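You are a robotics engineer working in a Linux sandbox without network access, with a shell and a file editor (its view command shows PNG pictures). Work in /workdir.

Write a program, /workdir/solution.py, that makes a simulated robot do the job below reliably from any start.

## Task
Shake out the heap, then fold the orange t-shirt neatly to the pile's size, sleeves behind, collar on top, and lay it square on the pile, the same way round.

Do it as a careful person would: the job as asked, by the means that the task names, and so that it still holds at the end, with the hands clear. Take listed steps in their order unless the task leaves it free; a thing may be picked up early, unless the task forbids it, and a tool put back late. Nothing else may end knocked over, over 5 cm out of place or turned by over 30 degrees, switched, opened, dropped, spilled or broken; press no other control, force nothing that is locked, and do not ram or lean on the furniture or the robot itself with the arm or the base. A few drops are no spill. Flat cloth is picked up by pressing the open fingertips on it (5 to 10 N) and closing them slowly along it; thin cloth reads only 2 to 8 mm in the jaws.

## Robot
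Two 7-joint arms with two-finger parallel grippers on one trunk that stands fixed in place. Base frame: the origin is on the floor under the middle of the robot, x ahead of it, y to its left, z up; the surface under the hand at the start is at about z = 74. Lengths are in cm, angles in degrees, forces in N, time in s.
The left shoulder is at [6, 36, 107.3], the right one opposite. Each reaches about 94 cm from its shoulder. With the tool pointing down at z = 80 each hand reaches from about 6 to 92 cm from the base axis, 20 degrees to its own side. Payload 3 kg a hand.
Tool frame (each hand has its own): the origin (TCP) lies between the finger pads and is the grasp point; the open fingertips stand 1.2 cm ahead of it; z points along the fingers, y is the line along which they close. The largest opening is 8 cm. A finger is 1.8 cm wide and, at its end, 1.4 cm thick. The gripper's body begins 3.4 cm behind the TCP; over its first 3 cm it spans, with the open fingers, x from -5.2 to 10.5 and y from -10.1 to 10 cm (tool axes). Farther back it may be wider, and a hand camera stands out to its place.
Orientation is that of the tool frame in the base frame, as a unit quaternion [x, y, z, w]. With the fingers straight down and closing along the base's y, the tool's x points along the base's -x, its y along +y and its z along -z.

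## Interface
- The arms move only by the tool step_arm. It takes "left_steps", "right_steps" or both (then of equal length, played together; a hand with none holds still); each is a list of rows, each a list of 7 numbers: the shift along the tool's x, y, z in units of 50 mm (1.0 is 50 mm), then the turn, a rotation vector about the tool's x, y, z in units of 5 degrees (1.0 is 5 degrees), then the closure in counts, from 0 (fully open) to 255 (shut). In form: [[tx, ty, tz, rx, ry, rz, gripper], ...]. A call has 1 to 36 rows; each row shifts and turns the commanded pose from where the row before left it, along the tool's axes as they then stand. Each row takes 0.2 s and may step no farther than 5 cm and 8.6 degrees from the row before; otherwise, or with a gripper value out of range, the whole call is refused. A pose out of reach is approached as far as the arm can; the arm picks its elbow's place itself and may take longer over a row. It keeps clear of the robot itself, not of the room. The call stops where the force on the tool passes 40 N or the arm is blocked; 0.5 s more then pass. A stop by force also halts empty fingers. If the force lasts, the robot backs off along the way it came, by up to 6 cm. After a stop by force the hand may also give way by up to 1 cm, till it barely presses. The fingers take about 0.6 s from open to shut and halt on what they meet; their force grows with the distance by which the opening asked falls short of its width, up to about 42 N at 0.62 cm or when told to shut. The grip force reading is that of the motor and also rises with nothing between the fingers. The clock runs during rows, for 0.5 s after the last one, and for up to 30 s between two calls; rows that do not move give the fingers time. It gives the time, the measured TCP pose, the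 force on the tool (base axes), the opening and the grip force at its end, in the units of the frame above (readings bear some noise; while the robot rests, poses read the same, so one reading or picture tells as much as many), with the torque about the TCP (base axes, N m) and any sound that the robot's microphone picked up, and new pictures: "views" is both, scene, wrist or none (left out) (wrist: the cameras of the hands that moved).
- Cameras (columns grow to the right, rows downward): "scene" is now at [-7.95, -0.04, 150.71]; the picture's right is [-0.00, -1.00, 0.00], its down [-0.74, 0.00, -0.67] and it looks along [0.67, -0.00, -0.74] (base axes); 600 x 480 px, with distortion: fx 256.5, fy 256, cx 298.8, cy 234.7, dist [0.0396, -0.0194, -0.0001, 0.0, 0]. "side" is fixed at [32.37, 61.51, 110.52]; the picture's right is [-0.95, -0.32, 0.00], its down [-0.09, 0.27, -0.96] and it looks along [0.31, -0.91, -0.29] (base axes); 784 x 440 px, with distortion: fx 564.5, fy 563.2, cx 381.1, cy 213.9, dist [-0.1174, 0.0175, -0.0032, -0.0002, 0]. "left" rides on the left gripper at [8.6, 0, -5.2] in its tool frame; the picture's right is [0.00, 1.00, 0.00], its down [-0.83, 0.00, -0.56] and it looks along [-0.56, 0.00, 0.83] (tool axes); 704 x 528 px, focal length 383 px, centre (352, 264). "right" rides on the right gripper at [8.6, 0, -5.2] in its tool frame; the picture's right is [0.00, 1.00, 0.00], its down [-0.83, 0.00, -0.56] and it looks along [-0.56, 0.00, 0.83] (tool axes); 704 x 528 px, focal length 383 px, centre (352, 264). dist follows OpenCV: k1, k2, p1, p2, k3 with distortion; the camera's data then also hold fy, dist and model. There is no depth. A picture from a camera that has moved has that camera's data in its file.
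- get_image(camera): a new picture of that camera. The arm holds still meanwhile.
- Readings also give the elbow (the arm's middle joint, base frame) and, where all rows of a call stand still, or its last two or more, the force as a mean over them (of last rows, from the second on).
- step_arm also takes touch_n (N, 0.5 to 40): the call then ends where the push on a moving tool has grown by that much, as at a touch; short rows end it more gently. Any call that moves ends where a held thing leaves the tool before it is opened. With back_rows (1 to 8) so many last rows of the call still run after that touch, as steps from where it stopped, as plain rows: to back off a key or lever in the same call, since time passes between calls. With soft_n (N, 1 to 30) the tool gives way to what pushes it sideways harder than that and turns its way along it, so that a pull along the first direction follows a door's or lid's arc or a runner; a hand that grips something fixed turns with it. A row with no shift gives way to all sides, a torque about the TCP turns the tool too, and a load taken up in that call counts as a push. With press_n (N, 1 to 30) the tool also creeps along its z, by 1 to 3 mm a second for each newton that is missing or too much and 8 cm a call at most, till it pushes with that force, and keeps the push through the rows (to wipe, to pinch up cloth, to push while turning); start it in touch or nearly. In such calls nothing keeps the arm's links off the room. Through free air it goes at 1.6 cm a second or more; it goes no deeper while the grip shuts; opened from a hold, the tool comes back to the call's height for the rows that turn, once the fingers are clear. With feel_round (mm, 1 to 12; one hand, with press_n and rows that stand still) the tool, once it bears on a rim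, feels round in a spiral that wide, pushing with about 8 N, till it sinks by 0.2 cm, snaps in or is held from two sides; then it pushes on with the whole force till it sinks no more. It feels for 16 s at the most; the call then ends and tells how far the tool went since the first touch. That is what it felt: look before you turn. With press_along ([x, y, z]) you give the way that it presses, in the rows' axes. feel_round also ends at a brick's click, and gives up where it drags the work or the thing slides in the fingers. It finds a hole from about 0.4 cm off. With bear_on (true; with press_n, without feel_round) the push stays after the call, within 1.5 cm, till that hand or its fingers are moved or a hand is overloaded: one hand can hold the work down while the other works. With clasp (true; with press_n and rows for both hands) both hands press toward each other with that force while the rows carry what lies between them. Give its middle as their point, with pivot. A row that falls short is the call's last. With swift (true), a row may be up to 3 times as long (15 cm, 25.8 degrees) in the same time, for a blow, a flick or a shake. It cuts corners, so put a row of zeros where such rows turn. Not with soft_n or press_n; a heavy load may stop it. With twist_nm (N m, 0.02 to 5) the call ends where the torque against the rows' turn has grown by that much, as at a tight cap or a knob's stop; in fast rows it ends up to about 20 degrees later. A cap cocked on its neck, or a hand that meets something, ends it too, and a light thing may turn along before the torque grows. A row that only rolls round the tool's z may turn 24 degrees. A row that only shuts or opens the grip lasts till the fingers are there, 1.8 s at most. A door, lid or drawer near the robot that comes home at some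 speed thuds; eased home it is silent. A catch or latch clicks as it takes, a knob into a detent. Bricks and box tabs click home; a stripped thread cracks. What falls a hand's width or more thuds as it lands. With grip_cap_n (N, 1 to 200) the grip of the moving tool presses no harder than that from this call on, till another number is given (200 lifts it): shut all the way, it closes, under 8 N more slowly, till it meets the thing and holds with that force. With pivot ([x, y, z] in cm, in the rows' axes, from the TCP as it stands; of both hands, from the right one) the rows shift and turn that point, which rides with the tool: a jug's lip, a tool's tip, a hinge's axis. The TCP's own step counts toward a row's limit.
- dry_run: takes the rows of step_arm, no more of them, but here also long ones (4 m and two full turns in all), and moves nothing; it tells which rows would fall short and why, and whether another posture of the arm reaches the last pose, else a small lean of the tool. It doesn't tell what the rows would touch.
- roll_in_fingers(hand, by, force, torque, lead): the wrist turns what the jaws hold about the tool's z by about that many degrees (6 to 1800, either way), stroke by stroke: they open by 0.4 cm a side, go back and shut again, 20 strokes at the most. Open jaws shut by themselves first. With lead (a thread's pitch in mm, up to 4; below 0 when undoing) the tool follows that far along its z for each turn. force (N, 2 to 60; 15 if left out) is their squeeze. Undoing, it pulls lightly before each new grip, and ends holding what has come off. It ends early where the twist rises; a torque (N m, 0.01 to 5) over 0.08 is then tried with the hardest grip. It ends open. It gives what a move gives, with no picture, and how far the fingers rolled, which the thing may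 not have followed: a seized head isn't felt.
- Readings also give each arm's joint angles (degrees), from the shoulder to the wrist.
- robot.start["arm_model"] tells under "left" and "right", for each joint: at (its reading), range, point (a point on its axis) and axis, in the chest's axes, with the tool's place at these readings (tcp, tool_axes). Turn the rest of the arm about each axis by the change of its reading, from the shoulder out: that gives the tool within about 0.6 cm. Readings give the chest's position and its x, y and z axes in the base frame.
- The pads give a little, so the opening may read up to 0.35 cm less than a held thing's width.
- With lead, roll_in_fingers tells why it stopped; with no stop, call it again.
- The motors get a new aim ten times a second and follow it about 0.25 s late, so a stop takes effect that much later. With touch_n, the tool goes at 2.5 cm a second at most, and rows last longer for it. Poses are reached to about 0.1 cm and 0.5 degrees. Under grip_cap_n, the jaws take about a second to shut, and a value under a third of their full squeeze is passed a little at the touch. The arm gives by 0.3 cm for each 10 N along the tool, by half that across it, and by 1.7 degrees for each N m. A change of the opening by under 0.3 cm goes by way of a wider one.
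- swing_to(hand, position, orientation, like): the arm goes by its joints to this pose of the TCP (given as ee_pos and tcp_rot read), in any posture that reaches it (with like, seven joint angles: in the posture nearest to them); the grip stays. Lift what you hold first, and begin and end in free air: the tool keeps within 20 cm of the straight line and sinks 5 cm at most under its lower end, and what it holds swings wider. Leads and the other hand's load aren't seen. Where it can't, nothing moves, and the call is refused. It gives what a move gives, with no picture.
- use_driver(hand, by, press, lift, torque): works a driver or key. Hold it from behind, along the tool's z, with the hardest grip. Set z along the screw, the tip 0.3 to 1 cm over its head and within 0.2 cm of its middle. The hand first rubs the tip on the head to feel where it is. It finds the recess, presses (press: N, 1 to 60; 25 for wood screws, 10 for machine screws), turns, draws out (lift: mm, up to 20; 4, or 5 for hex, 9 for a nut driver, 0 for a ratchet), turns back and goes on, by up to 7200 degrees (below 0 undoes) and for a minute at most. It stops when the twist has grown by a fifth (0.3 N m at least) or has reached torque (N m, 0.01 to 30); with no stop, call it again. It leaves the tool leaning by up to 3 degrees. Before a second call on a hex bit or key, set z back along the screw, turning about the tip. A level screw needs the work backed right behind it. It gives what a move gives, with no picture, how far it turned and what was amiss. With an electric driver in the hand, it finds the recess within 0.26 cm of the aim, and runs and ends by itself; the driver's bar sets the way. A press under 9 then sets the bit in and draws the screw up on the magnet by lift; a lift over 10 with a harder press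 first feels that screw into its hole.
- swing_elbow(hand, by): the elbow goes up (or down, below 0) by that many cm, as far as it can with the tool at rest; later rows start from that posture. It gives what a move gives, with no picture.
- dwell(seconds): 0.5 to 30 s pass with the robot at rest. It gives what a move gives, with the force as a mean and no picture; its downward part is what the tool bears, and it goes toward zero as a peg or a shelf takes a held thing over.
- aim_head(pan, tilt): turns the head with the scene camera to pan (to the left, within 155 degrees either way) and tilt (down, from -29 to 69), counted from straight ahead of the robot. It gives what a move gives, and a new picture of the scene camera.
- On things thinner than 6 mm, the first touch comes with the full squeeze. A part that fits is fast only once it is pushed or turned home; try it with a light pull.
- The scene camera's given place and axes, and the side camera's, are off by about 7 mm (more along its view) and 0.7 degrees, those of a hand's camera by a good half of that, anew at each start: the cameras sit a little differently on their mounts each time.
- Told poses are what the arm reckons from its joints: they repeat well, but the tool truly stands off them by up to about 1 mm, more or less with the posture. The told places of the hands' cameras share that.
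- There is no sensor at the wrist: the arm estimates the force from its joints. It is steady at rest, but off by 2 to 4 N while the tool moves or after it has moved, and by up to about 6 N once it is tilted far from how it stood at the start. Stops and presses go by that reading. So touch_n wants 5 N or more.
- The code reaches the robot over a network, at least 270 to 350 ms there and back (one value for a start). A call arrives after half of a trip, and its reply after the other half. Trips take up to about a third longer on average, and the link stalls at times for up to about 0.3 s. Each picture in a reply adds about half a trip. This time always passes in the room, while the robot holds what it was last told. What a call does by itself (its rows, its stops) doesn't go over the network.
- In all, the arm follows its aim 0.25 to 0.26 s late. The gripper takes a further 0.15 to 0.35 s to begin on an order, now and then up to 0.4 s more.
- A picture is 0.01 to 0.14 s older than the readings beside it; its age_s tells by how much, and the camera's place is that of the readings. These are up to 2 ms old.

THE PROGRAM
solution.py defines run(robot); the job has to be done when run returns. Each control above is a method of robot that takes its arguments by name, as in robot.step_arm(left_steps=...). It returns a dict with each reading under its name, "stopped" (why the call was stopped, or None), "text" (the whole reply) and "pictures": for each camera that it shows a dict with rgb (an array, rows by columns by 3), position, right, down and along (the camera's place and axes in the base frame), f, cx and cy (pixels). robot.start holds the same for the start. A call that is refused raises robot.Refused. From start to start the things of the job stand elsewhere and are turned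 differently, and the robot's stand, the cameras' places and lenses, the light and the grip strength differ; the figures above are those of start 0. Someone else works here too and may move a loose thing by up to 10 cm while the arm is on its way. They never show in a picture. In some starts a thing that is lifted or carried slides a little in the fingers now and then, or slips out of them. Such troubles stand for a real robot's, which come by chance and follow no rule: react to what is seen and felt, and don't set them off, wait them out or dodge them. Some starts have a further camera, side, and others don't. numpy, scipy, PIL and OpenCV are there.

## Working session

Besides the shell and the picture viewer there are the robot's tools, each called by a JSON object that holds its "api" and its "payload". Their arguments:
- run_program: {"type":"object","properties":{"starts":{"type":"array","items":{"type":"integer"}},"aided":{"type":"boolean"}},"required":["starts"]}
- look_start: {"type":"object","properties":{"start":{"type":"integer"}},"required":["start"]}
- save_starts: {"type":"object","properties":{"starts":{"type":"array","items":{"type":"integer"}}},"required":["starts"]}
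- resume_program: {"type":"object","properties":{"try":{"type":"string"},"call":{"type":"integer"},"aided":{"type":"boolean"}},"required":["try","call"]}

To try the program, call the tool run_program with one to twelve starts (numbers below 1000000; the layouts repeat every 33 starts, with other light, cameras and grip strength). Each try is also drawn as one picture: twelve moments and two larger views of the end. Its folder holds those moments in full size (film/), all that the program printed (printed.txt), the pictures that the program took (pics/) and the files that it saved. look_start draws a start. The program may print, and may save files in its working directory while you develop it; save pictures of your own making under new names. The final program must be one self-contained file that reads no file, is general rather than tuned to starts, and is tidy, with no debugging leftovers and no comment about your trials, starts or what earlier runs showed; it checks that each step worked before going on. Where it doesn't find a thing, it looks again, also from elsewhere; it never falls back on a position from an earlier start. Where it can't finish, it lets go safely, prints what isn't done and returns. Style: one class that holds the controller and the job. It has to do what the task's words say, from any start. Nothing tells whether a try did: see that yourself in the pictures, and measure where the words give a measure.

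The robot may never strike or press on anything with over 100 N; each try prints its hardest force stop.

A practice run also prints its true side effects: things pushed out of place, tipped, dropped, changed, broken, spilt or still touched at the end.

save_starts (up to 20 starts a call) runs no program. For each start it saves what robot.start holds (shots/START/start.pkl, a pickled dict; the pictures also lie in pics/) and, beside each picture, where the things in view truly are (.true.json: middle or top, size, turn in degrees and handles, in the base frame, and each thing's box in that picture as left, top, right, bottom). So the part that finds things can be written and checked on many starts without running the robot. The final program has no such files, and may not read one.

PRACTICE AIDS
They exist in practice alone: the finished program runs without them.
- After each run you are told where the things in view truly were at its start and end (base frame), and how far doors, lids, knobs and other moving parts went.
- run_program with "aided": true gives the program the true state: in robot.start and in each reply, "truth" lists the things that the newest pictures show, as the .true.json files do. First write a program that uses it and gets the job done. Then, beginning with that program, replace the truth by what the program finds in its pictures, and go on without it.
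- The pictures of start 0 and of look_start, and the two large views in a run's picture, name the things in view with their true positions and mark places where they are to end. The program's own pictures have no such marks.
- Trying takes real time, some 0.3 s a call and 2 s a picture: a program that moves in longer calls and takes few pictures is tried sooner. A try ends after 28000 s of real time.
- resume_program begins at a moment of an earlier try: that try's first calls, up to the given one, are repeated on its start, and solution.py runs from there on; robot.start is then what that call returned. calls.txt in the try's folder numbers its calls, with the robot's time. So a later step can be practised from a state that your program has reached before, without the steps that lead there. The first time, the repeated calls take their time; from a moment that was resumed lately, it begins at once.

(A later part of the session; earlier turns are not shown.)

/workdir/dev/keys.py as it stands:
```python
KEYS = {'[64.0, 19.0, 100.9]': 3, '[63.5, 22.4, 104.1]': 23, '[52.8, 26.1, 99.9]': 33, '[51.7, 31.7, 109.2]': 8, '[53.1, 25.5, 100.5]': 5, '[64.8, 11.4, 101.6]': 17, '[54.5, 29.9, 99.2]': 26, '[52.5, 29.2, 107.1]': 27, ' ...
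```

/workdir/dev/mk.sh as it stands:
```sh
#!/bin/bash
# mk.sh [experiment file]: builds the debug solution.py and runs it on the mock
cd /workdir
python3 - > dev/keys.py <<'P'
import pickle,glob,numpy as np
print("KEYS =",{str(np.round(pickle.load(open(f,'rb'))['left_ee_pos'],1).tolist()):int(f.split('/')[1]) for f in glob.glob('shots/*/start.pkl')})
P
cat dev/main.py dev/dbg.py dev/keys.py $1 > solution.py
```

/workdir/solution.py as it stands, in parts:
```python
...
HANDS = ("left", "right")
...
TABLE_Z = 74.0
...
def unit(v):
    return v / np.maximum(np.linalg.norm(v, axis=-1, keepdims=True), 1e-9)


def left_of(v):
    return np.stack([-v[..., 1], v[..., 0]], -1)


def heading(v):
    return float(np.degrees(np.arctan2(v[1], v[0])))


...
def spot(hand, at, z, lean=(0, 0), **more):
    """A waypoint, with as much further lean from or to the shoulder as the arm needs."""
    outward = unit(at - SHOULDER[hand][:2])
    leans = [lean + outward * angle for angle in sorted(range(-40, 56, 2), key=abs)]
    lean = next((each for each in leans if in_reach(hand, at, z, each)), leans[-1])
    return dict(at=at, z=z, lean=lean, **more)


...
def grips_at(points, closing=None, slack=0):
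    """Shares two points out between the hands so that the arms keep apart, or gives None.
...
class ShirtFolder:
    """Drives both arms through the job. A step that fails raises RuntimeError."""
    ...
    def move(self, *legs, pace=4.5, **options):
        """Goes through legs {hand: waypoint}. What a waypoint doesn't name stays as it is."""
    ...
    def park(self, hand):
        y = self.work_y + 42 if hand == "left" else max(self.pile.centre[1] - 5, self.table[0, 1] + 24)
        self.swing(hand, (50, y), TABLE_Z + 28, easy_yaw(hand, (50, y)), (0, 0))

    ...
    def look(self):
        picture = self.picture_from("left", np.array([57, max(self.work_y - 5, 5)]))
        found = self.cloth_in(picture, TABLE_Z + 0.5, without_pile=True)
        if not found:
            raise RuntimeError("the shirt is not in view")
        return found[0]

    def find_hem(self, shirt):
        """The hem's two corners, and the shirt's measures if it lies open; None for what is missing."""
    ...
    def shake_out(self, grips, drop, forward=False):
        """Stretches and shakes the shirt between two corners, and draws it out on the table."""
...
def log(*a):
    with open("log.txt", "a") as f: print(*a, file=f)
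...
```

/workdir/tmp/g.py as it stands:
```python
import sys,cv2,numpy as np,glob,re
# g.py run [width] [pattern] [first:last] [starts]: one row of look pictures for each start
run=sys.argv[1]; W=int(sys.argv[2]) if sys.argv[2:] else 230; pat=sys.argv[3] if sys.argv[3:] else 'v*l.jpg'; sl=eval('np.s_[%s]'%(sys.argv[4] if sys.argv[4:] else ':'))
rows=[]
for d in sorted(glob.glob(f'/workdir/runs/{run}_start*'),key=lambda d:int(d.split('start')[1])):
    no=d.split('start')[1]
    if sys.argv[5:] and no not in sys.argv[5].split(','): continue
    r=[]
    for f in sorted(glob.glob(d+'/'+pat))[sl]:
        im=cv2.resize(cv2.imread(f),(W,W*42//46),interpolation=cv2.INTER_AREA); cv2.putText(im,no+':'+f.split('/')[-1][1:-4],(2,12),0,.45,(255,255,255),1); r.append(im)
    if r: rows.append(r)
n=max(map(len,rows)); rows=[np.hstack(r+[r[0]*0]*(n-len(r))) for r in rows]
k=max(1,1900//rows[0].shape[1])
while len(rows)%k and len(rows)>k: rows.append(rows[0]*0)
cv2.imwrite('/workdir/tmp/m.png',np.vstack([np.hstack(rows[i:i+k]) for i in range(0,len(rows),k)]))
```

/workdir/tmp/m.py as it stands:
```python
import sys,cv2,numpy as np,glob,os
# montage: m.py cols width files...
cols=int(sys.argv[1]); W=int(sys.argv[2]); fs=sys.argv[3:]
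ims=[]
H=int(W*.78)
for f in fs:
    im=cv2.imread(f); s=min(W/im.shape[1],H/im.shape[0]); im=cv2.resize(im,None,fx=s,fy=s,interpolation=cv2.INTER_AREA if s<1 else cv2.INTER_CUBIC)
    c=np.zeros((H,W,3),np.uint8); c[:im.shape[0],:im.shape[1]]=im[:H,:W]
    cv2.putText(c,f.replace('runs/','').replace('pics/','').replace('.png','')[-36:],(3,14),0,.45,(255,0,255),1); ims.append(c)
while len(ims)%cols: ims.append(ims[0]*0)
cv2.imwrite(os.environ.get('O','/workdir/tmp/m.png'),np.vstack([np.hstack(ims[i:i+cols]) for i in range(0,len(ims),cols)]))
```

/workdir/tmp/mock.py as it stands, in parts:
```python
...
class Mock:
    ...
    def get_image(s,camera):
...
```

View /workdir/tmp/m13.png

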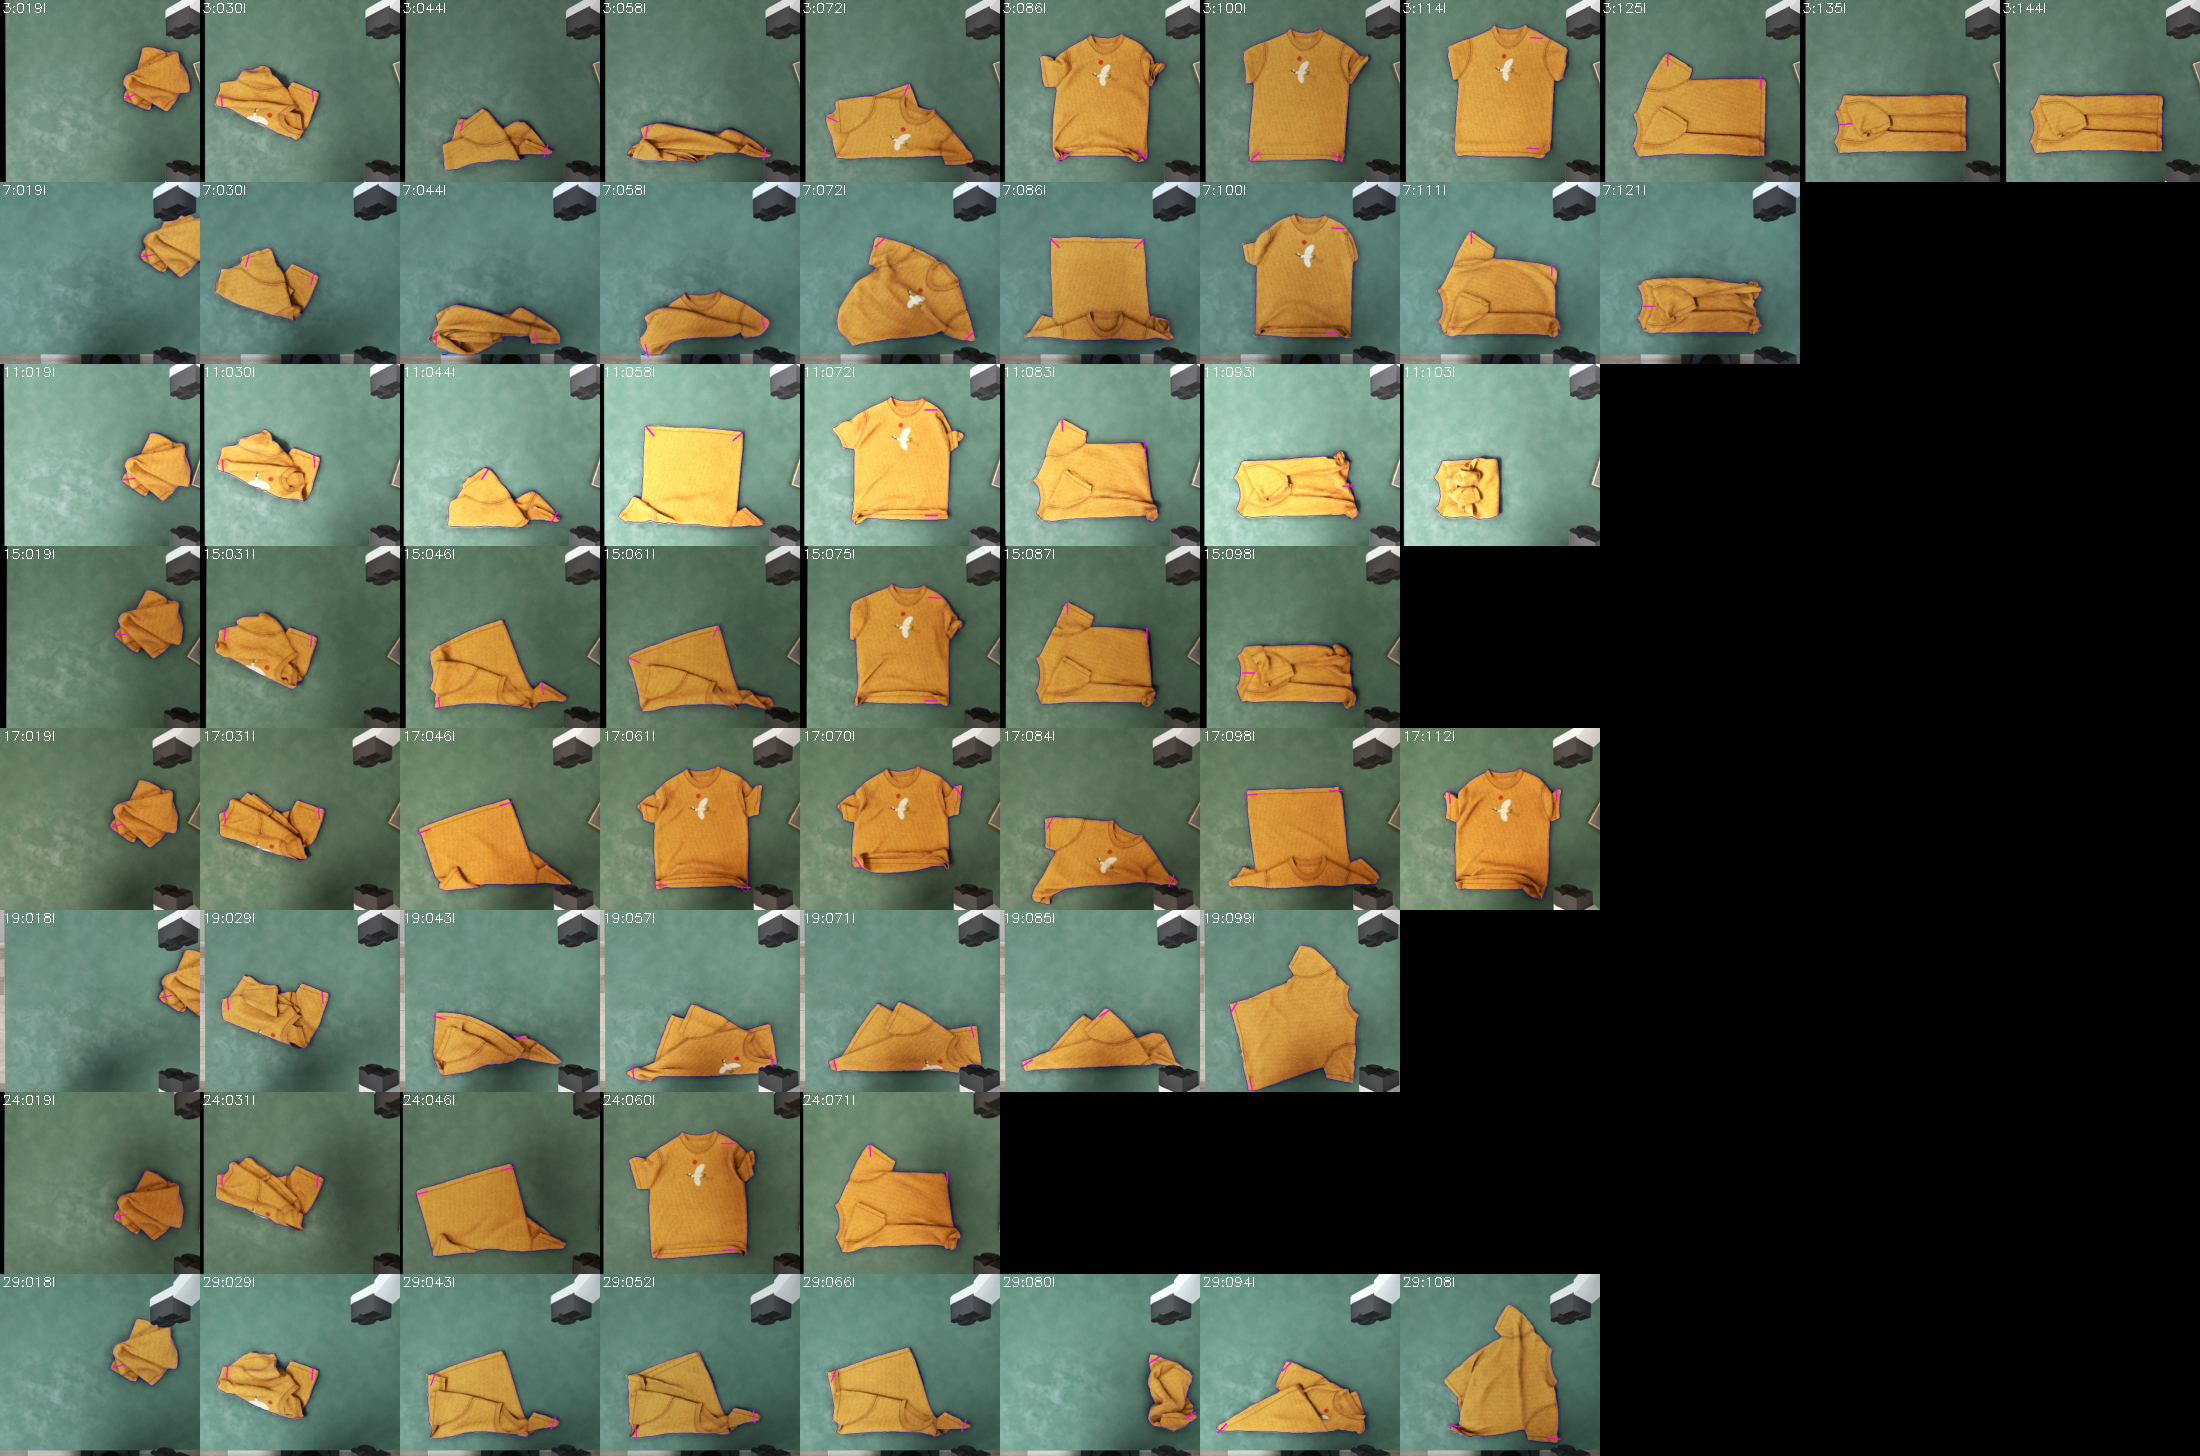

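View /workdir/tmp/m12.png

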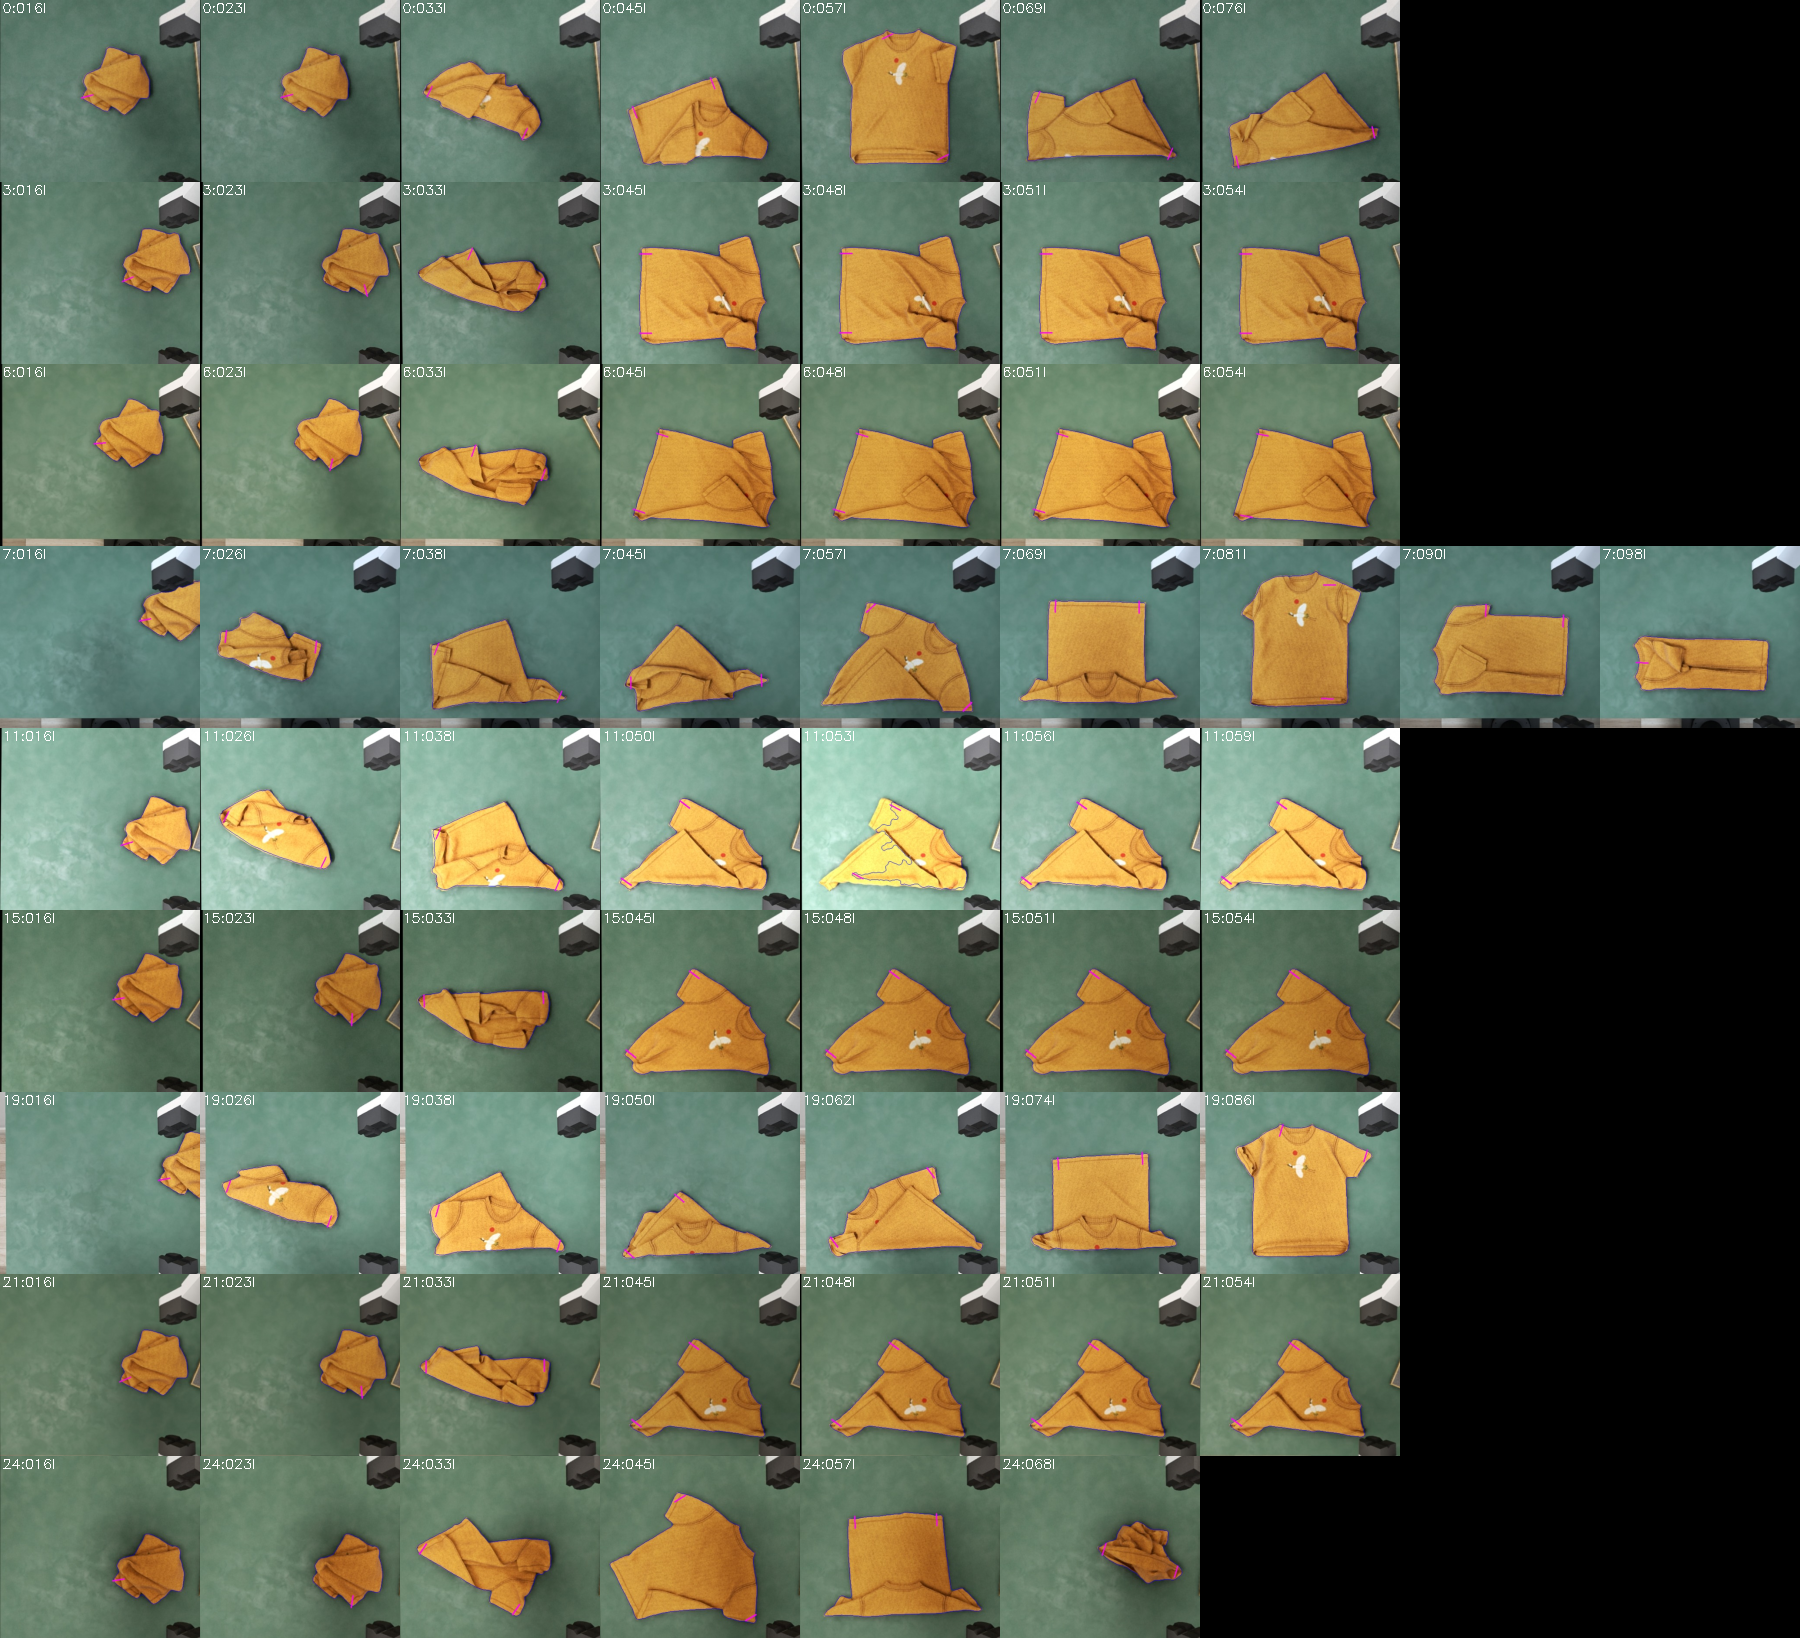

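```bash
cd /workdir; python3 tmp/g.py 010 170; for s in "012_start7 69 81" "012_start19 74 86" "012_start0 45 57" "013_start3 86 114"; do set -- $s; echo == $1; awk -v a=$2 -v b=$3 '/^#/{n=substr($1,2)+0} n>=a&&n<=b' runs/$1/log.txt | grep -E "pinch|lift|shake|lay_down|close" | sed -E 's/\[[0-9]+s t=[0-9.]+\]//; s/e\[[^]]*\]//g' | cut -c1-200; done
```

```text
== 012_start7
  > pinch [{'left': [[71.35, 20.63], -90.65], 'right': [[71.04, -6.88], 89.35]}] {}
#70  pinch | l [71.3, 20.6, 78.4] F[-1, 3, -1] g4.0/0  | r [70.9, -6.9, 78.2] F[-1, 2, 2] g3.97/0  
#71  pinch | l [71.3, 20.5, 75.6] F[-2, 2, 2] g4.0/0  | r [70.9, -6.9, 75.6] F[0, 1, 1] g3.97/0  STOP row 4 (left hand): the force on the tool changed by as much as was as
#72  close | l [71.3, 20.5, 75.5] F[-2, 3, 7] g0.32/36  | r [70.9, -6.9, 75.5] F[-2, 1, 7] g0.49/5  
#73  close | l [71.2, 20.6, 75.6] F[-1, 2, 2] g0.32/37  | r [70.9, -6.9, 75.6] F[1, 1, 3] g0.26/37  
#77  shake | l [61.2, 20.3, 125.0] F[-3, 2, -2] g0.32/37  | r [61.1, -8.3, 125.0] F[0, 1, 0] g0.26/37  
  > pinch [{'left': [[78.27, -3.66], -180.94], 'right': [[40.8, -3.05], -0.94]}] {}
== 012_start19
  > pinch [{'left': [[66.46, 19.67], -86.52], 'right': [[68.14, -7.93], 93.48]}] {}
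#75  pinch | l [66.6, 19.8, 78.5] F[1, 1, 1] g4.0/0  | r [68.2, -8.0, 78.6] F[1, -1, 2] g3.94/0  
#76  pinch | l [66.6, 19.7, 75.6] F[0, 0, 4] g3.07/0  | r [68.2, -8.1, 75.6] F[0, 0, 2] g3.94/0  STOP row 4 (left hand): the force on the tool changed by as much as was as
#77  close | l [66.6, 19.7, 75.6] F[-1, -1, 8] g0.47/6  | r [68.2, -8.0, 75.5] F[0, 1, 7] g0.55/4  
#78  close | l [66.6, 19.8, 75.6] F[1, -1, 3] g0.45/6  | r [68.3, -8.1, 75.6] F[0, 0, 1] g0.49/3  
#82  shake | l [60.0, 20.9, 125.1] F[-1, 0, -1] g0.45/6  | r [60.0, -9.0, 125.0] F[2, 0, 1] g0.3/24  
  > pinch [{'left': [[77.36, 12.19], -106.97], 'right': [[68.89, -15.56], 73.03]}] {}
== 012_start0
  > pinch [{'left': [[53.0, 34.47], -69.52], 'right': [[62.56, 8.87], 110.48]}] {}
#46  pinch | l [52.9, 34.5, 78.4] F[1, 0, 0] g4.0/0  | r [62.5, 8.7, 78.4] F[1, 0, 1] g3.97/0  
#47  pinch | l [53.0, 34.4, 75.6] F[0, -1, 4] g4.0/0  | r [62.6, 8.8, 75.6] F[-1, 0, 1] g3.97/0  STOP row 4 (left hand): the force on the tool changed by as much as was as
#48  close | l [53.0, 34.4, 75.5] F[-1, -2, 9] g0.41/7  | r [62.6, 8.8, 75.5] F[-2, -2, 7] g0.41/7  
#49  close | l [53.0, 34.5, 75.6] F[1, -1, 0] g0.41/7  | r [62.6, 8.7, 75.5] F[-1, 0, 1] g0.41/8  
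#53  shake | l [59.9, 27.6, 124.9] F[2, 0, 0] g0.41/6  | r [60.0, -1.5, 125.0] F[1, 1, -1] g0.41/8  
  > pinch [{'left': [[78.04, 17.05], -155.59], 'right': [[38.17, -1.04], 24.41]}] {}
== 013_start3
  > pinch [{'left': {'at': [38.43, 30.76], 'yaw': -133.8, 'lean': [5.54, 5.77]}, 'right': {'at': [38.98, 4.73], 'yaw': 136.2, 'lean': [5.77, -5.54]}}] {}
#87  pinch | l [38.4, 30.8, 78.6] F[-1, -1, 1] g4.0/0  | r [38.8, 4.6, 78.4] F[0, 1, -1] g4.01/0  
#88  pinch | l [38.4, 30.7, 75.6] F[0, 0, 3] g4.0/0  | r [38.8, 4.6, 75.6] F[0, 1, 1] g4.01/0  STOP row 4 (left hand): the force on the tool changed by as much as was as
#89  close | l [38.5, 30.6, 75.6] F[2, -2, 9] g1.12/2  | r [38.9, 4.8, 75.5] F[2, 4, 7] g1.1/2  
#90  close | l [38.5, 30.7, 75.6] F[1, -3, 5] g0.35/11  | r [38.9, 4.8, 75.5] F[2, 4, 5] g0.41/8  
#91  lift | l [57.7, 31.1, 124.0] F[-2, -1, -1] g0.34/11  | r [58.2, 5.4, 123.5] F[-1, 2, 0] g0.39/7  
#92  shake_out | l [57.8, 32.8, 123.9] F[-1, -5, 2] g0.36/12  | r [58.2, 3.8, 123.7] F[1, 4, 0] g0.37/6  STOP row 3 (left hand): the force on the tool changed by as much as was as
#93  shake_out | l [58.0, 32.3, 124.0] F[-1, 0, 0] g0.35/11  | r [58.0, 4.4, 124.0] F[2, 2, 0] g0.36/6  
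#94  shake | l [58.0, 32.2, 123.9] F[0, -2, 0] g0.34/11  | r [58.1, 4.5, 123.9] F[0, 1, 2] g0.36/6  
#95  lay_down | l [40.0, 32.3, 76.6] F[0, -1, 1] g0.34/11  | r [40.1, 4.8, 76.6] F[0, 0, 1] g0.36/6  
  > pinch [{'left': {'at': [38.24, 33.28], 'yaw': -135.26, 'lean': [5.68, 5.63]}, 'right': {'at': [38.12, 6.13], 'yaw': 134.74, 'lean': [5.63, -5.68]}}] {}
#101  pinch | l [38.2, 33.3, 78.5] F[0, 0, 2] g3.96/0  | r [38.1, 6.2, 78.6] F[0, 0, 1] g3.96/0  
#102  pinch | l [38.2, 33.3, 75.6] F[1, -1, 4] g3.95/0  | r [38.1, 6.3, 75.6] F[0, 1, 1] g3.96/0  STOP row 4 (left hand): the force on the tool changed by as much as was as
#103  close | l [38.1, 33.2, 75.5] F[0, -2, 4] g1.07/1  | r [38.3, 6.4, 75.5] F[1, 4, 5] g1.08/1  
#104  close | l [38.1, 33.3, 75.6] F[0, -2, 2] g0.3/7  | r [38.3, 6.3, 75.5] F[-1, 4, 6] g0.35/33  
#105  lift | l [58.0, 31.7, 123.9] F[1, 0, -1] g0.3/6  | r [57.8, 5.1, 123.9] F[-1, 1, 0] g0.34/33  
#106  shake_out | l [58.0, 32.8, 123.9] F[-1, -3, 0] g0.31/7  | r [57.8, 4.0, 123.8] F[1, 5, 0] g0.35/33  STOP row 3 (left hand): the force on the tool changed by as much as was as
#107  shake_out | l [58.1, 32.2, 124.0] F[0, -3, -1] g0.3/6  | r [58.0, 4.6, 124.1] F[-1, 1, -1] g0.35/33  
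#108  shake | l [58.0, 32.2, 124.0] F[-1, 0, 0] g0.3/7  | r [58.0, 4.7, 124.1] F[-1, 2, -1] g0.35/33  
#109  lay_down | l [40.0, 32.2, 76.6] F[1, -2, 1] g0.3/6  | r [40.0, 4.8, 76.6] F[0, 0, 1] g0.33/34  
  > pinch [{'left': {'at': [77.52, 6.49], 'yaw': -181.75, 'lean': [8.0, -0.24]}, 'right': {'at': [41.1, 7.6], 'yaw': -1.75, 'lean': [-8.0, 0.24]}}] {}
```

View /workdir/tmp/m.png

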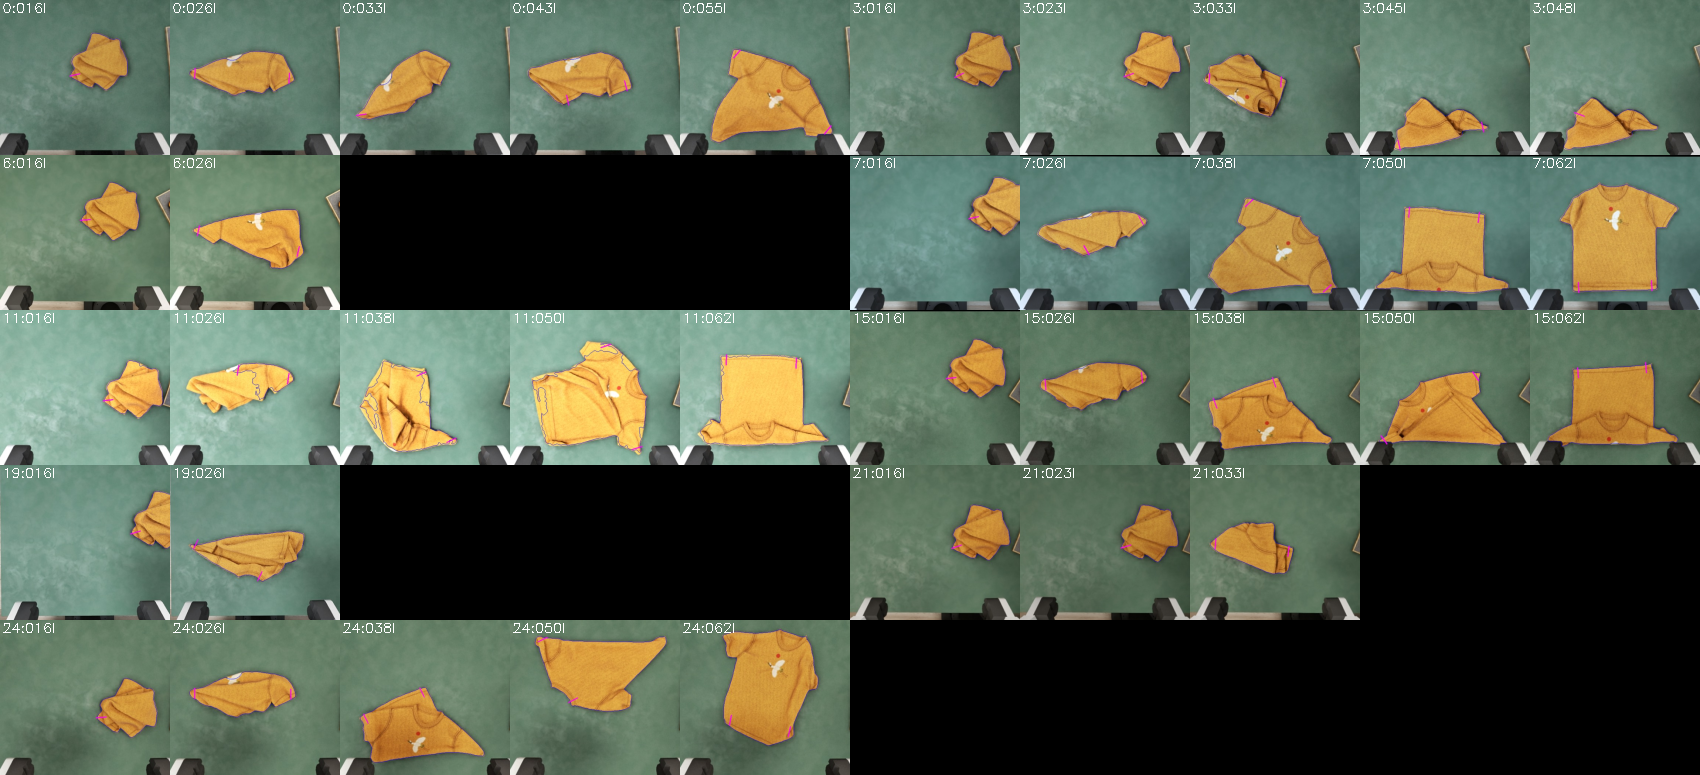

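```bash
cd /workdir; python3 - <<'E'
import cv2,numpy as np
fs=['013_start11/v072l','013_start15/v075l','013_start24/v060l','012_start19/v086l','012_start0/v057l','012_start7/v081l','013_start3/v100l','013_start3/v114l']
ims=[]
for f in fs:
    im=cv2.imread(f'runs/{f}.jpg')[290:400,90:380]; im=cv2.resize(im,None,fx=2.4,fy=2.4,interpolation=2); cv2.putText(im,f,(2,14),0,.5,(255,255,255),1); ims.append(im)
cv2.imwrite('tmp/m.png',np.vstack([np.hstack(ims[i:i+2]) for i in range(0,8,2)]))
E
grep -h "measure_flat" runs/013_start{11,15,24,3,7}/log.txt runs/012_start{19,0,7}/log.txt | cut -c1-220; sed -n 50,60p runs/013_start11/calls.txt | cut -c1-100
```

```text
  < measure_flat {'base': [38.12, 17.73], 'axis': [1.0, 0.01], 'width': 30.26, 'length': 41.22, 'skew': 1.69, 'sleeve': 5.26, 'even': 1.0, 'face_up': 1.0}
  < measure_flat {'base': [37.45, 16.55], 'axis': [1.0, -0.04], 'width': 30.74, 'length': 39.98, 'skew': 1.1, 'sleeve': 2.84, 'even': 1.0, 'face_up': 1.0}
  < measure_flat {'base': [52.97, 4.79], 'axis': [-0.37, 0.93], 'width': 32.24, 'length': 38.45, 'skew': 11.2, 'sleeve': 0.38, 'even': 0.0, 'face_up': 0.0}
  < measure_flat {'base': [36.03, 17.46], 'axis': [1.0, 0.01], 'width': 31.05, 'length': 41.37, 'skew': 1.8, 'sleeve': 2.92, 'even': 1.0, 'face_up': 1.0}
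  < measure_flat {'base': [37.15, 17.72], 'axis': [1.0, -0.04], 'width': 29.15, 'length': 42.0, 'skew': 2.33, 'sleeve': 4.89, 'even': 0.0, 'face_up': 1.0}
  < measure_flat {'base': [36.63, 19.71], 'axis': [1.0, -0.08], 'width': 30.26, 'length': 44.35, 'skew': 2.22, 'sleeve': 4.88, 'even': 0.0, 'face_up': 1.0}
  < measure_flat {'base': [39.59, 17.13], 'axis': [1.0, -0.03], 'width': 30.57, 'length': 42.48, 'skew': 2.09, 'sleeve': 4.15, 'even': 1.0, 'face_up': 1.0}
  < measure_flat {'base': [55.61, -13.22], 'axis': [-0.33, 0.94], 'width': 34.51, 'length': 46.48, 'skew': 14.7, 'sleeve': 0.02, 'even': 0.0, 'face_up': 0.0}
  < measure_flat {'base': [40.21, 5.16], 'axis': [1.0, -0.06], 'width': 31.22, 'length': 40.49, 'skew': 1.04, 'sleeve': 1.15, 'even': 1.0, 'face_up': 1.0}
  < measure_flat {'base': [46.67, 21.97], 'axis': [-0.2, -0.98], 'width': 28.23, 'length': 39.94, 'skew': 10.2, 'sleeve': -1.93, 'even': 0.0, 'face_up': 0.0}
  < measure_flat {'base': [39.45, 6.26], 'axis': [1.0, -0.02], 'width': 31.54, 'length': 43.37, 'skew': 1.64, 'sleeve': 3.44, 'even': 1.0, 'face_up': 1.0}
50 148.5 s step_arm
51 149.5 s step_arm
52 152.1 s step_arm
53 157.4 s step_arm
54 161.9 s step_arm
55 164.8 s swing_to
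56 166.3 s step_arm
57 170.8 s swing_to
58 171.1 s get_image
59 175.4 s step_arm
60 177.8 s step_arm
```

View /workdir/tmp/m.png

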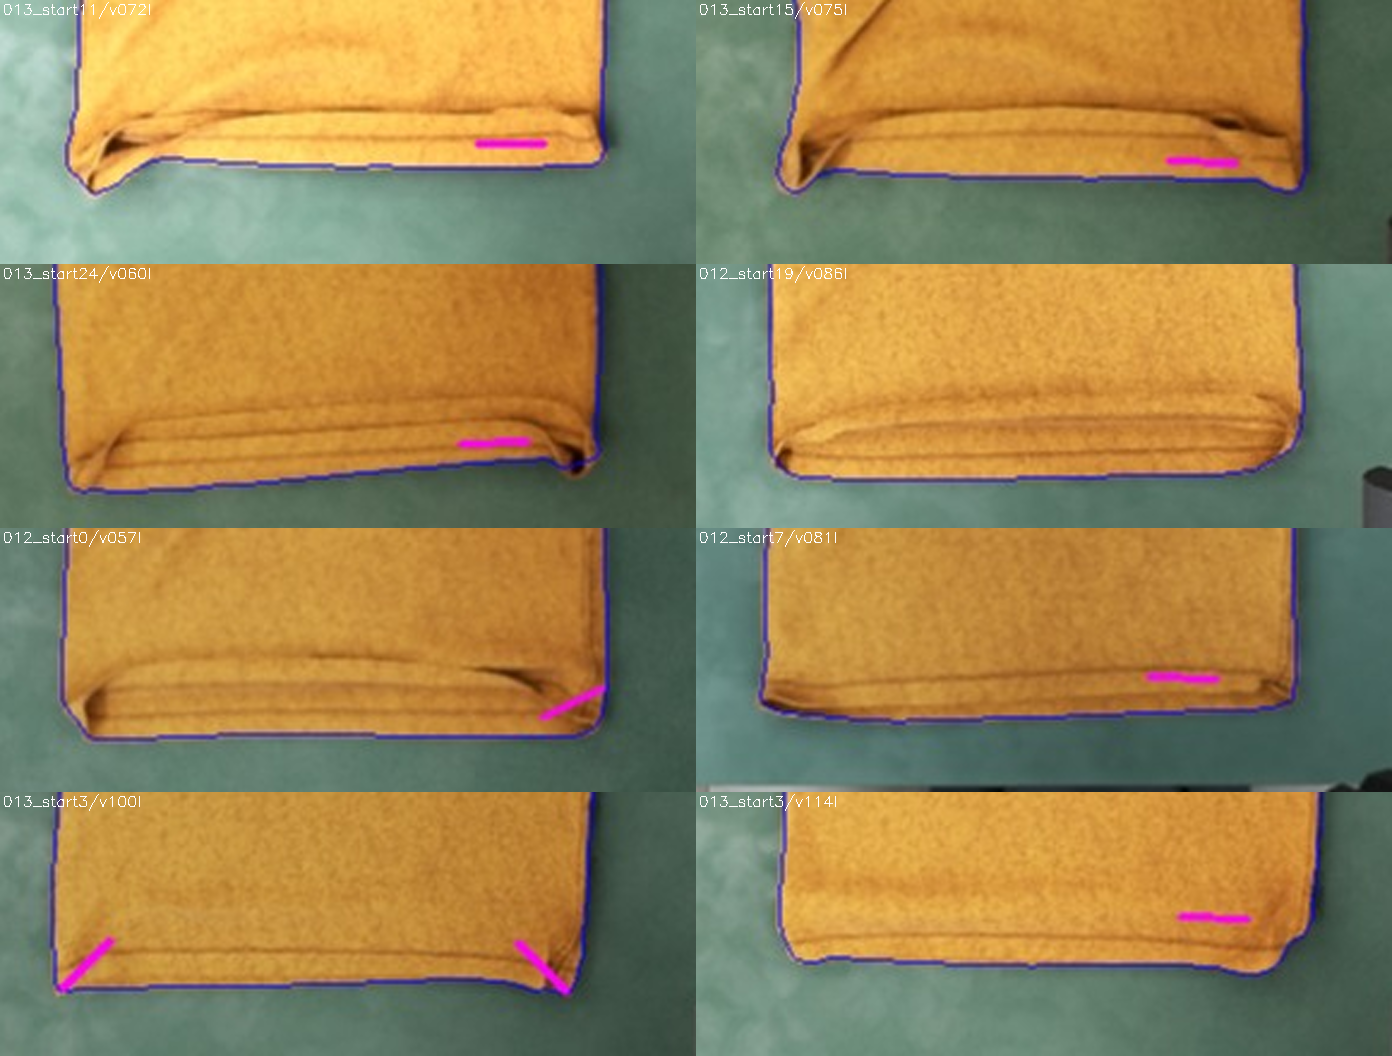

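```bash
cd /workdir; grep state runs/013_start11/log.txt | tail -1; cat > dev/x3.py <<'E'
import ast
def snap(self, name, cams=("scene", "side")):
    for c in cams:
        try: cv2.imwrite(f"s{self.robot.n:03d}{name}_{c}.jpg", np.asarray(self.robot.get_image(camera=c)["pictures"][c]["rgb"], np.uint8)[..., ::-1])
        except Exception as e: log("nosnap", e)
def setup(robot, state):
    s = ShirtFolder(robot); d = dict(state)
    s.camera_error = {k: np.array(v) for k, v in d.pop("camera_error").items()}; s.table = np.array(d.pop("table"))
    s.pile = SimpleNamespace(**{k: np.array(v) if isinstance(v, list) else v for k, v in d.pop("pile").items()}); s.pile.axis = unit(s.pile.axis)
    vars(s).update(d)
    s.opening = {h: round(s.readings[h + "_finger_gap"] - .2) for h in HANDS}
    return s
R = lambda *a, **k: {"right": spot("right", *a, **k)}
E
cat > dev/st.sh <<'E'
#!/bin/bash
# st.sh RUN_startS : writes dev/st.py with the surveyed state of that try
echo "STATE = $(grep '  state' /workdir/runs/$1/log.txt | sed -n 2p | sed 's/  state //')" > /workdir/dev/st.py
E
chmod +x dev/st.sh; dev/st.sh 013_start11; cat dev/st.py
cat > dev/x4.py <<'E'
def hem_grips(hem, inset, side=2.0):
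    edge = unit(hem[1].at - hem[0].at)
    return grips_at([end.at + inset * left_of(edge) + side * way * edge for end, way in zip(hem, (1, -1))], [left_of(edge)] * 2, 45)
def rake(self, flat, rise):
    hand = "right"; yaw = heading(flat.axis)
    self.park("left")
    self.move({hand: dict(at=flat.base + 7 * flat.axis, z=TABLE_Z + 12, yaw=yaw + 180, lean=(0, 0), opening=8)}, {hand: dict(z=TABLE_Z + 3.5)})
    self.move({hand: dict(z=TABLE_Z + 0.6)}, pace=1, touch_n=5)
    self.move({hand: dict(by=(0, 0, rise))}, {hand: dict(by=(*(-6 * flat.axis), 0))}, {hand: dict(by=(*(-6 * flat.axis), 0))}, {hand: dict(by=(0, 0, 12))}, pace=1.5)
def experiment(robot, no):
    self = setup(robot, STATE)
    if robot.start["time"] < 180:
        for inset, fw in ((0.6, False), (0.6, True), (0.2, False)):
            hem, flat = self.find_hem(self.look())
            self.shake_out(hem_grips(hem, inset), 42, forward=fw)
        self.find_hem(self.look())
    else:
        for rise in (0.9, 0.5):
            hem, flat = self.find_hem(self.look())
            rake(self, flat, rise)
        self.find_hem(self.look())
E
dev/mk.sh "dev/x3.py dev/st.py dev/x4.py"; python3 -c "import ast;ast.parse(open('solution.py').read())"
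```

```text
  state {'camera_error': {'left': [-0.25, -0.32], 'right': [0.37, 0.21]}, 'table': [[23.57, -64.0], [100.57, 61.71]], 'pile': {'centre': [59.06, -26.21], 'axis': [0.96, -0.29], 'length': 22.05, 'width': 18.41, 'fill': 0.93}, 'pile_z': 79.13, 'near_x': 40.0, 'work_y': 18.48}
STATE = {'camera_error': {'left': [-0.25, -0.32], 'right': [0.37, 0.21]}, 'table': [[23.57, -64.0], [100.57, 61.71]], 'pile': {'centre': [59.03, -26.09], 'axis': [0.95, -0.31], 'length': 21.96, 'width': 18.43, 'fill': 0.93}, 'pile_z': 79.13, 'near_x': 40.0, 'work_y': 18.48}
```

{"api": "resume_program", "payload": {"try": "013_start11", "call": 57}}

```text
start 11: the program ran to its end; ended at 274 s after 31 calls; force stops 0; side effects: none; picture: runs/025_start11/film.png
truly, at the start (base frame, cm): orange painting t-shirt middle [56.2, -0.5, 76.2], its own corners (two of the hem, then the upper outer ends) [[51.1, -2.6, 74.3], [56.7, 0.0, 74.2], [59.2, -6.8, 74.1], [52.4, 11.2, 74.2]], the middle of its top edge [61.0, 2.8, 74.2], 22% lying open; folded orange t-shirt middle [59.0, -26.1, 78.1], turned -107.0 degrees; folded orange t-shirt middle [59.9, -26.0, 76.0], turned -110.0 degrees; shirt pile board middle [59.6, -25.8, 74.5], turned -108.0 degrees
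truly, at the end (base frame, cm): orange painting t-shirt middle [61.6, 17.5, 74.6], its own corners (two of the hem, then the upper outer ends) [[83.4, 32.6, 75.4], [81.2, 3.5, 76.0], [56.6, 0.3, 74.1], [55.5, 33.1, 74.1]], the middle of its top edge [41.3, 16.7, 74.2], 86% lying open; folded orange t-shirt middle [59.0, -26.1, 78.1], turned -107.0 degrees; folded orange t-shirt middle [59.9, -26.0, 76.0], turned -110.0 degrees; shirt pile board middle [59.6, -25.8, 74.5], turned -108.0 degrees
EXC RuntimeError('the cloth lies out of reach')
```

{"api": "resume_program", "payload": {"try": "013_start11", "call": 71}}

```text
start 11: the program ran to its end; ended at 258 s after 15 calls; force stops 0; side effects: none; picture: runs/026_start11/film.png
truly, at the start (base frame, cm): orange painting t-shirt middle [56.2, -0.5, 76.2], its own corners (two of the hem, then the upper outer ends) [[51.1, -2.6, 74.3], [56.7, 0.0, 74.2], [59.2, -6.8, 74.1], [52.4, 11.2, 74.2]], the middle of its top edge [61.0, 2.8, 74.2], 22% lying open; folded orange t-shirt middle [59.0, -26.1, 78.1], turned -107.0 degrees; folded orange t-shirt middle [59.9, -26.0, 76.0], turned -110.0 degrees; shirt pile board middle [59.6, -25.8, 74.5], turned -108.0 degrees
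truly, at the end (base frame, cm): orange painting t-shirt middle [58.2, 18.0, 74.5], its own corners (two of the hem, then the upper outer ends) [[37.2, 32.8, 74.6], [39.9, 6.7, 75.6], [65.1, -1.7, 74.7], [67.9, 38.4, 74.1]], the middle of its top edge [77.8, 16.4, 74.2], 90% lying open; folded orange t-shirt middle [59.0, -26.1, 78.1], turned -107.0 degrees; folded orange t-shirt middle [59.9, -26.0, 76.0], turned -110.0 degrees; shirt pile board middle [59.6, -25.8, 74.5], turned -108.0 degrees
```

```bash
cd /workdir; for r in 025 026; do grep -E "measure_flat|close|Error|rake" runs/${r}_start11/log.txt | sed -E 's/\[[0-9]+s t=[0-9.]+\]//; s/e\[[^]]*\]//g'| cut -c1-150; done; python3 tmp/m.py 4 440 runs/025_start11/v*.jpg runs/026_start11/v*.jpg
```

```text
#4  close | l [68.6, 34.8, 75.6] F[0, 0, 7] g0.34/9  | r [67.3, 6.6, 75.5] F[-3, 2, 7] g0.32/8  
#5  close | l [68.6, 34.8, 75.6] F[2, -1, 3] g0.34/9  | r [67.3, 6.7, 75.5] F[-2, 1, 5] g0.3/7  
#6  close | l [68.6, 34.8, 75.6] F[2, 0, 3] g0.25/42  | r [67.3, 6.7, 75.6] F[-2, 1, 2] g0.23/42  
  < measure_flat {'base': [37.29, 17.9], 'axis': [1.0, 0.01], 'width': 32.09, 'length': 43.45, 'skew': 1.39, 'sleeve': 4.01, 'even': 1.0, 'face_up': 1
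#19  close | l [37.3, 32.1, 75.6] F[0, 0, 5] g0.32/13  | r [38.9, 3.9, 75.6] F[-1, 0, 7] g0.38/10  
#20  close | l [37.2, 32.1, 75.6] F[2, 1, 1] g0.32/12  | r [38.8, 3.9, 75.7] F[0, 0, 4] g0.36/9  
#21  close | l [37.2, 32.1, 75.7] F[2, 0, 0] g0.27/42  | r [38.8, 3.9, 75.7] F[0, 1, 4] g0.27/42  
  < measure_flat {'base': [82.54, 17.13], 'axis': [-1.0, 0.02], 'width': 31.69, 'length': 42.25, 'skew': 1.02, 'sleeve': 1.95, 'even': 1.0, 'face_up':
    raise RuntimeError("the cloth lies out of reach")
RuntimeError: the cloth lies out of reach
  < measure_flat {'base': [38.1, 17.95], 'axis': [1.0, 0.0], 'width': 30.32, 'length': 41.12, 'skew': 1.71, 'sleeve': 5.26, 'even': 1.0, 'face_up': 1.
#3  rake | r [45.1, 18.1, 77.6] F[0, 0, 1] g8.0/0  
#4  rake | r [45.1, 18.0, 75.5] F[-1, -1, 4] g8.0/0  STOP row 3 (right hand): the force on the tool changed by as much as was a
#5  rake | r [33.1, 17.9, 88.4] F[-1, 0, 0] g8.0/0  
  < measure_flat {'base': [37.88, 18.25], 'axis': [1.0, -0.0], 'width': 30.42, 'length': 41.41, 'skew': 1.96, 'sleeve': 5.33, 'even': 1.0, 'face_up': 
#10  rake | r [44.8, 18.1, 77.4] F[0, 0, 0] g8.0/0  
#11  rake | r [44.9, 18.1, 75.6] F[1, 0, 2] g8.0/0  STOP row 3 (right hand): the force on the tool changed by as much as was a
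#12  rake | r [32.8, 18.2, 88.0] F[1, 0, 1] g8.0/0  
  < measure_flat {'base': [52.61, 37.13], 'axis': [0.33, -0.94], 'width': 32.95, 'length': 41.92, 'skew': 6.02, 'sleeve': 3.55, 'even': 0.0, 'face_up'
  < measure_flat {'base': [73.78, 25.95], 'axis': [-0.91, -0.41], 'width': 31.46, 'length': 42.48, 'skew': 7.04, 'sleeve': 6.42, 'even': 0.0, 'face_up
  < measure_flat {'base': [38.09, 18.12], 'axis': [1.0, 0.01], 'width': 30.77, 'length': 41.25, 'skew': 2.02, 'sleeve': 5.41, 'even': 1.0, 'face_up': 
```

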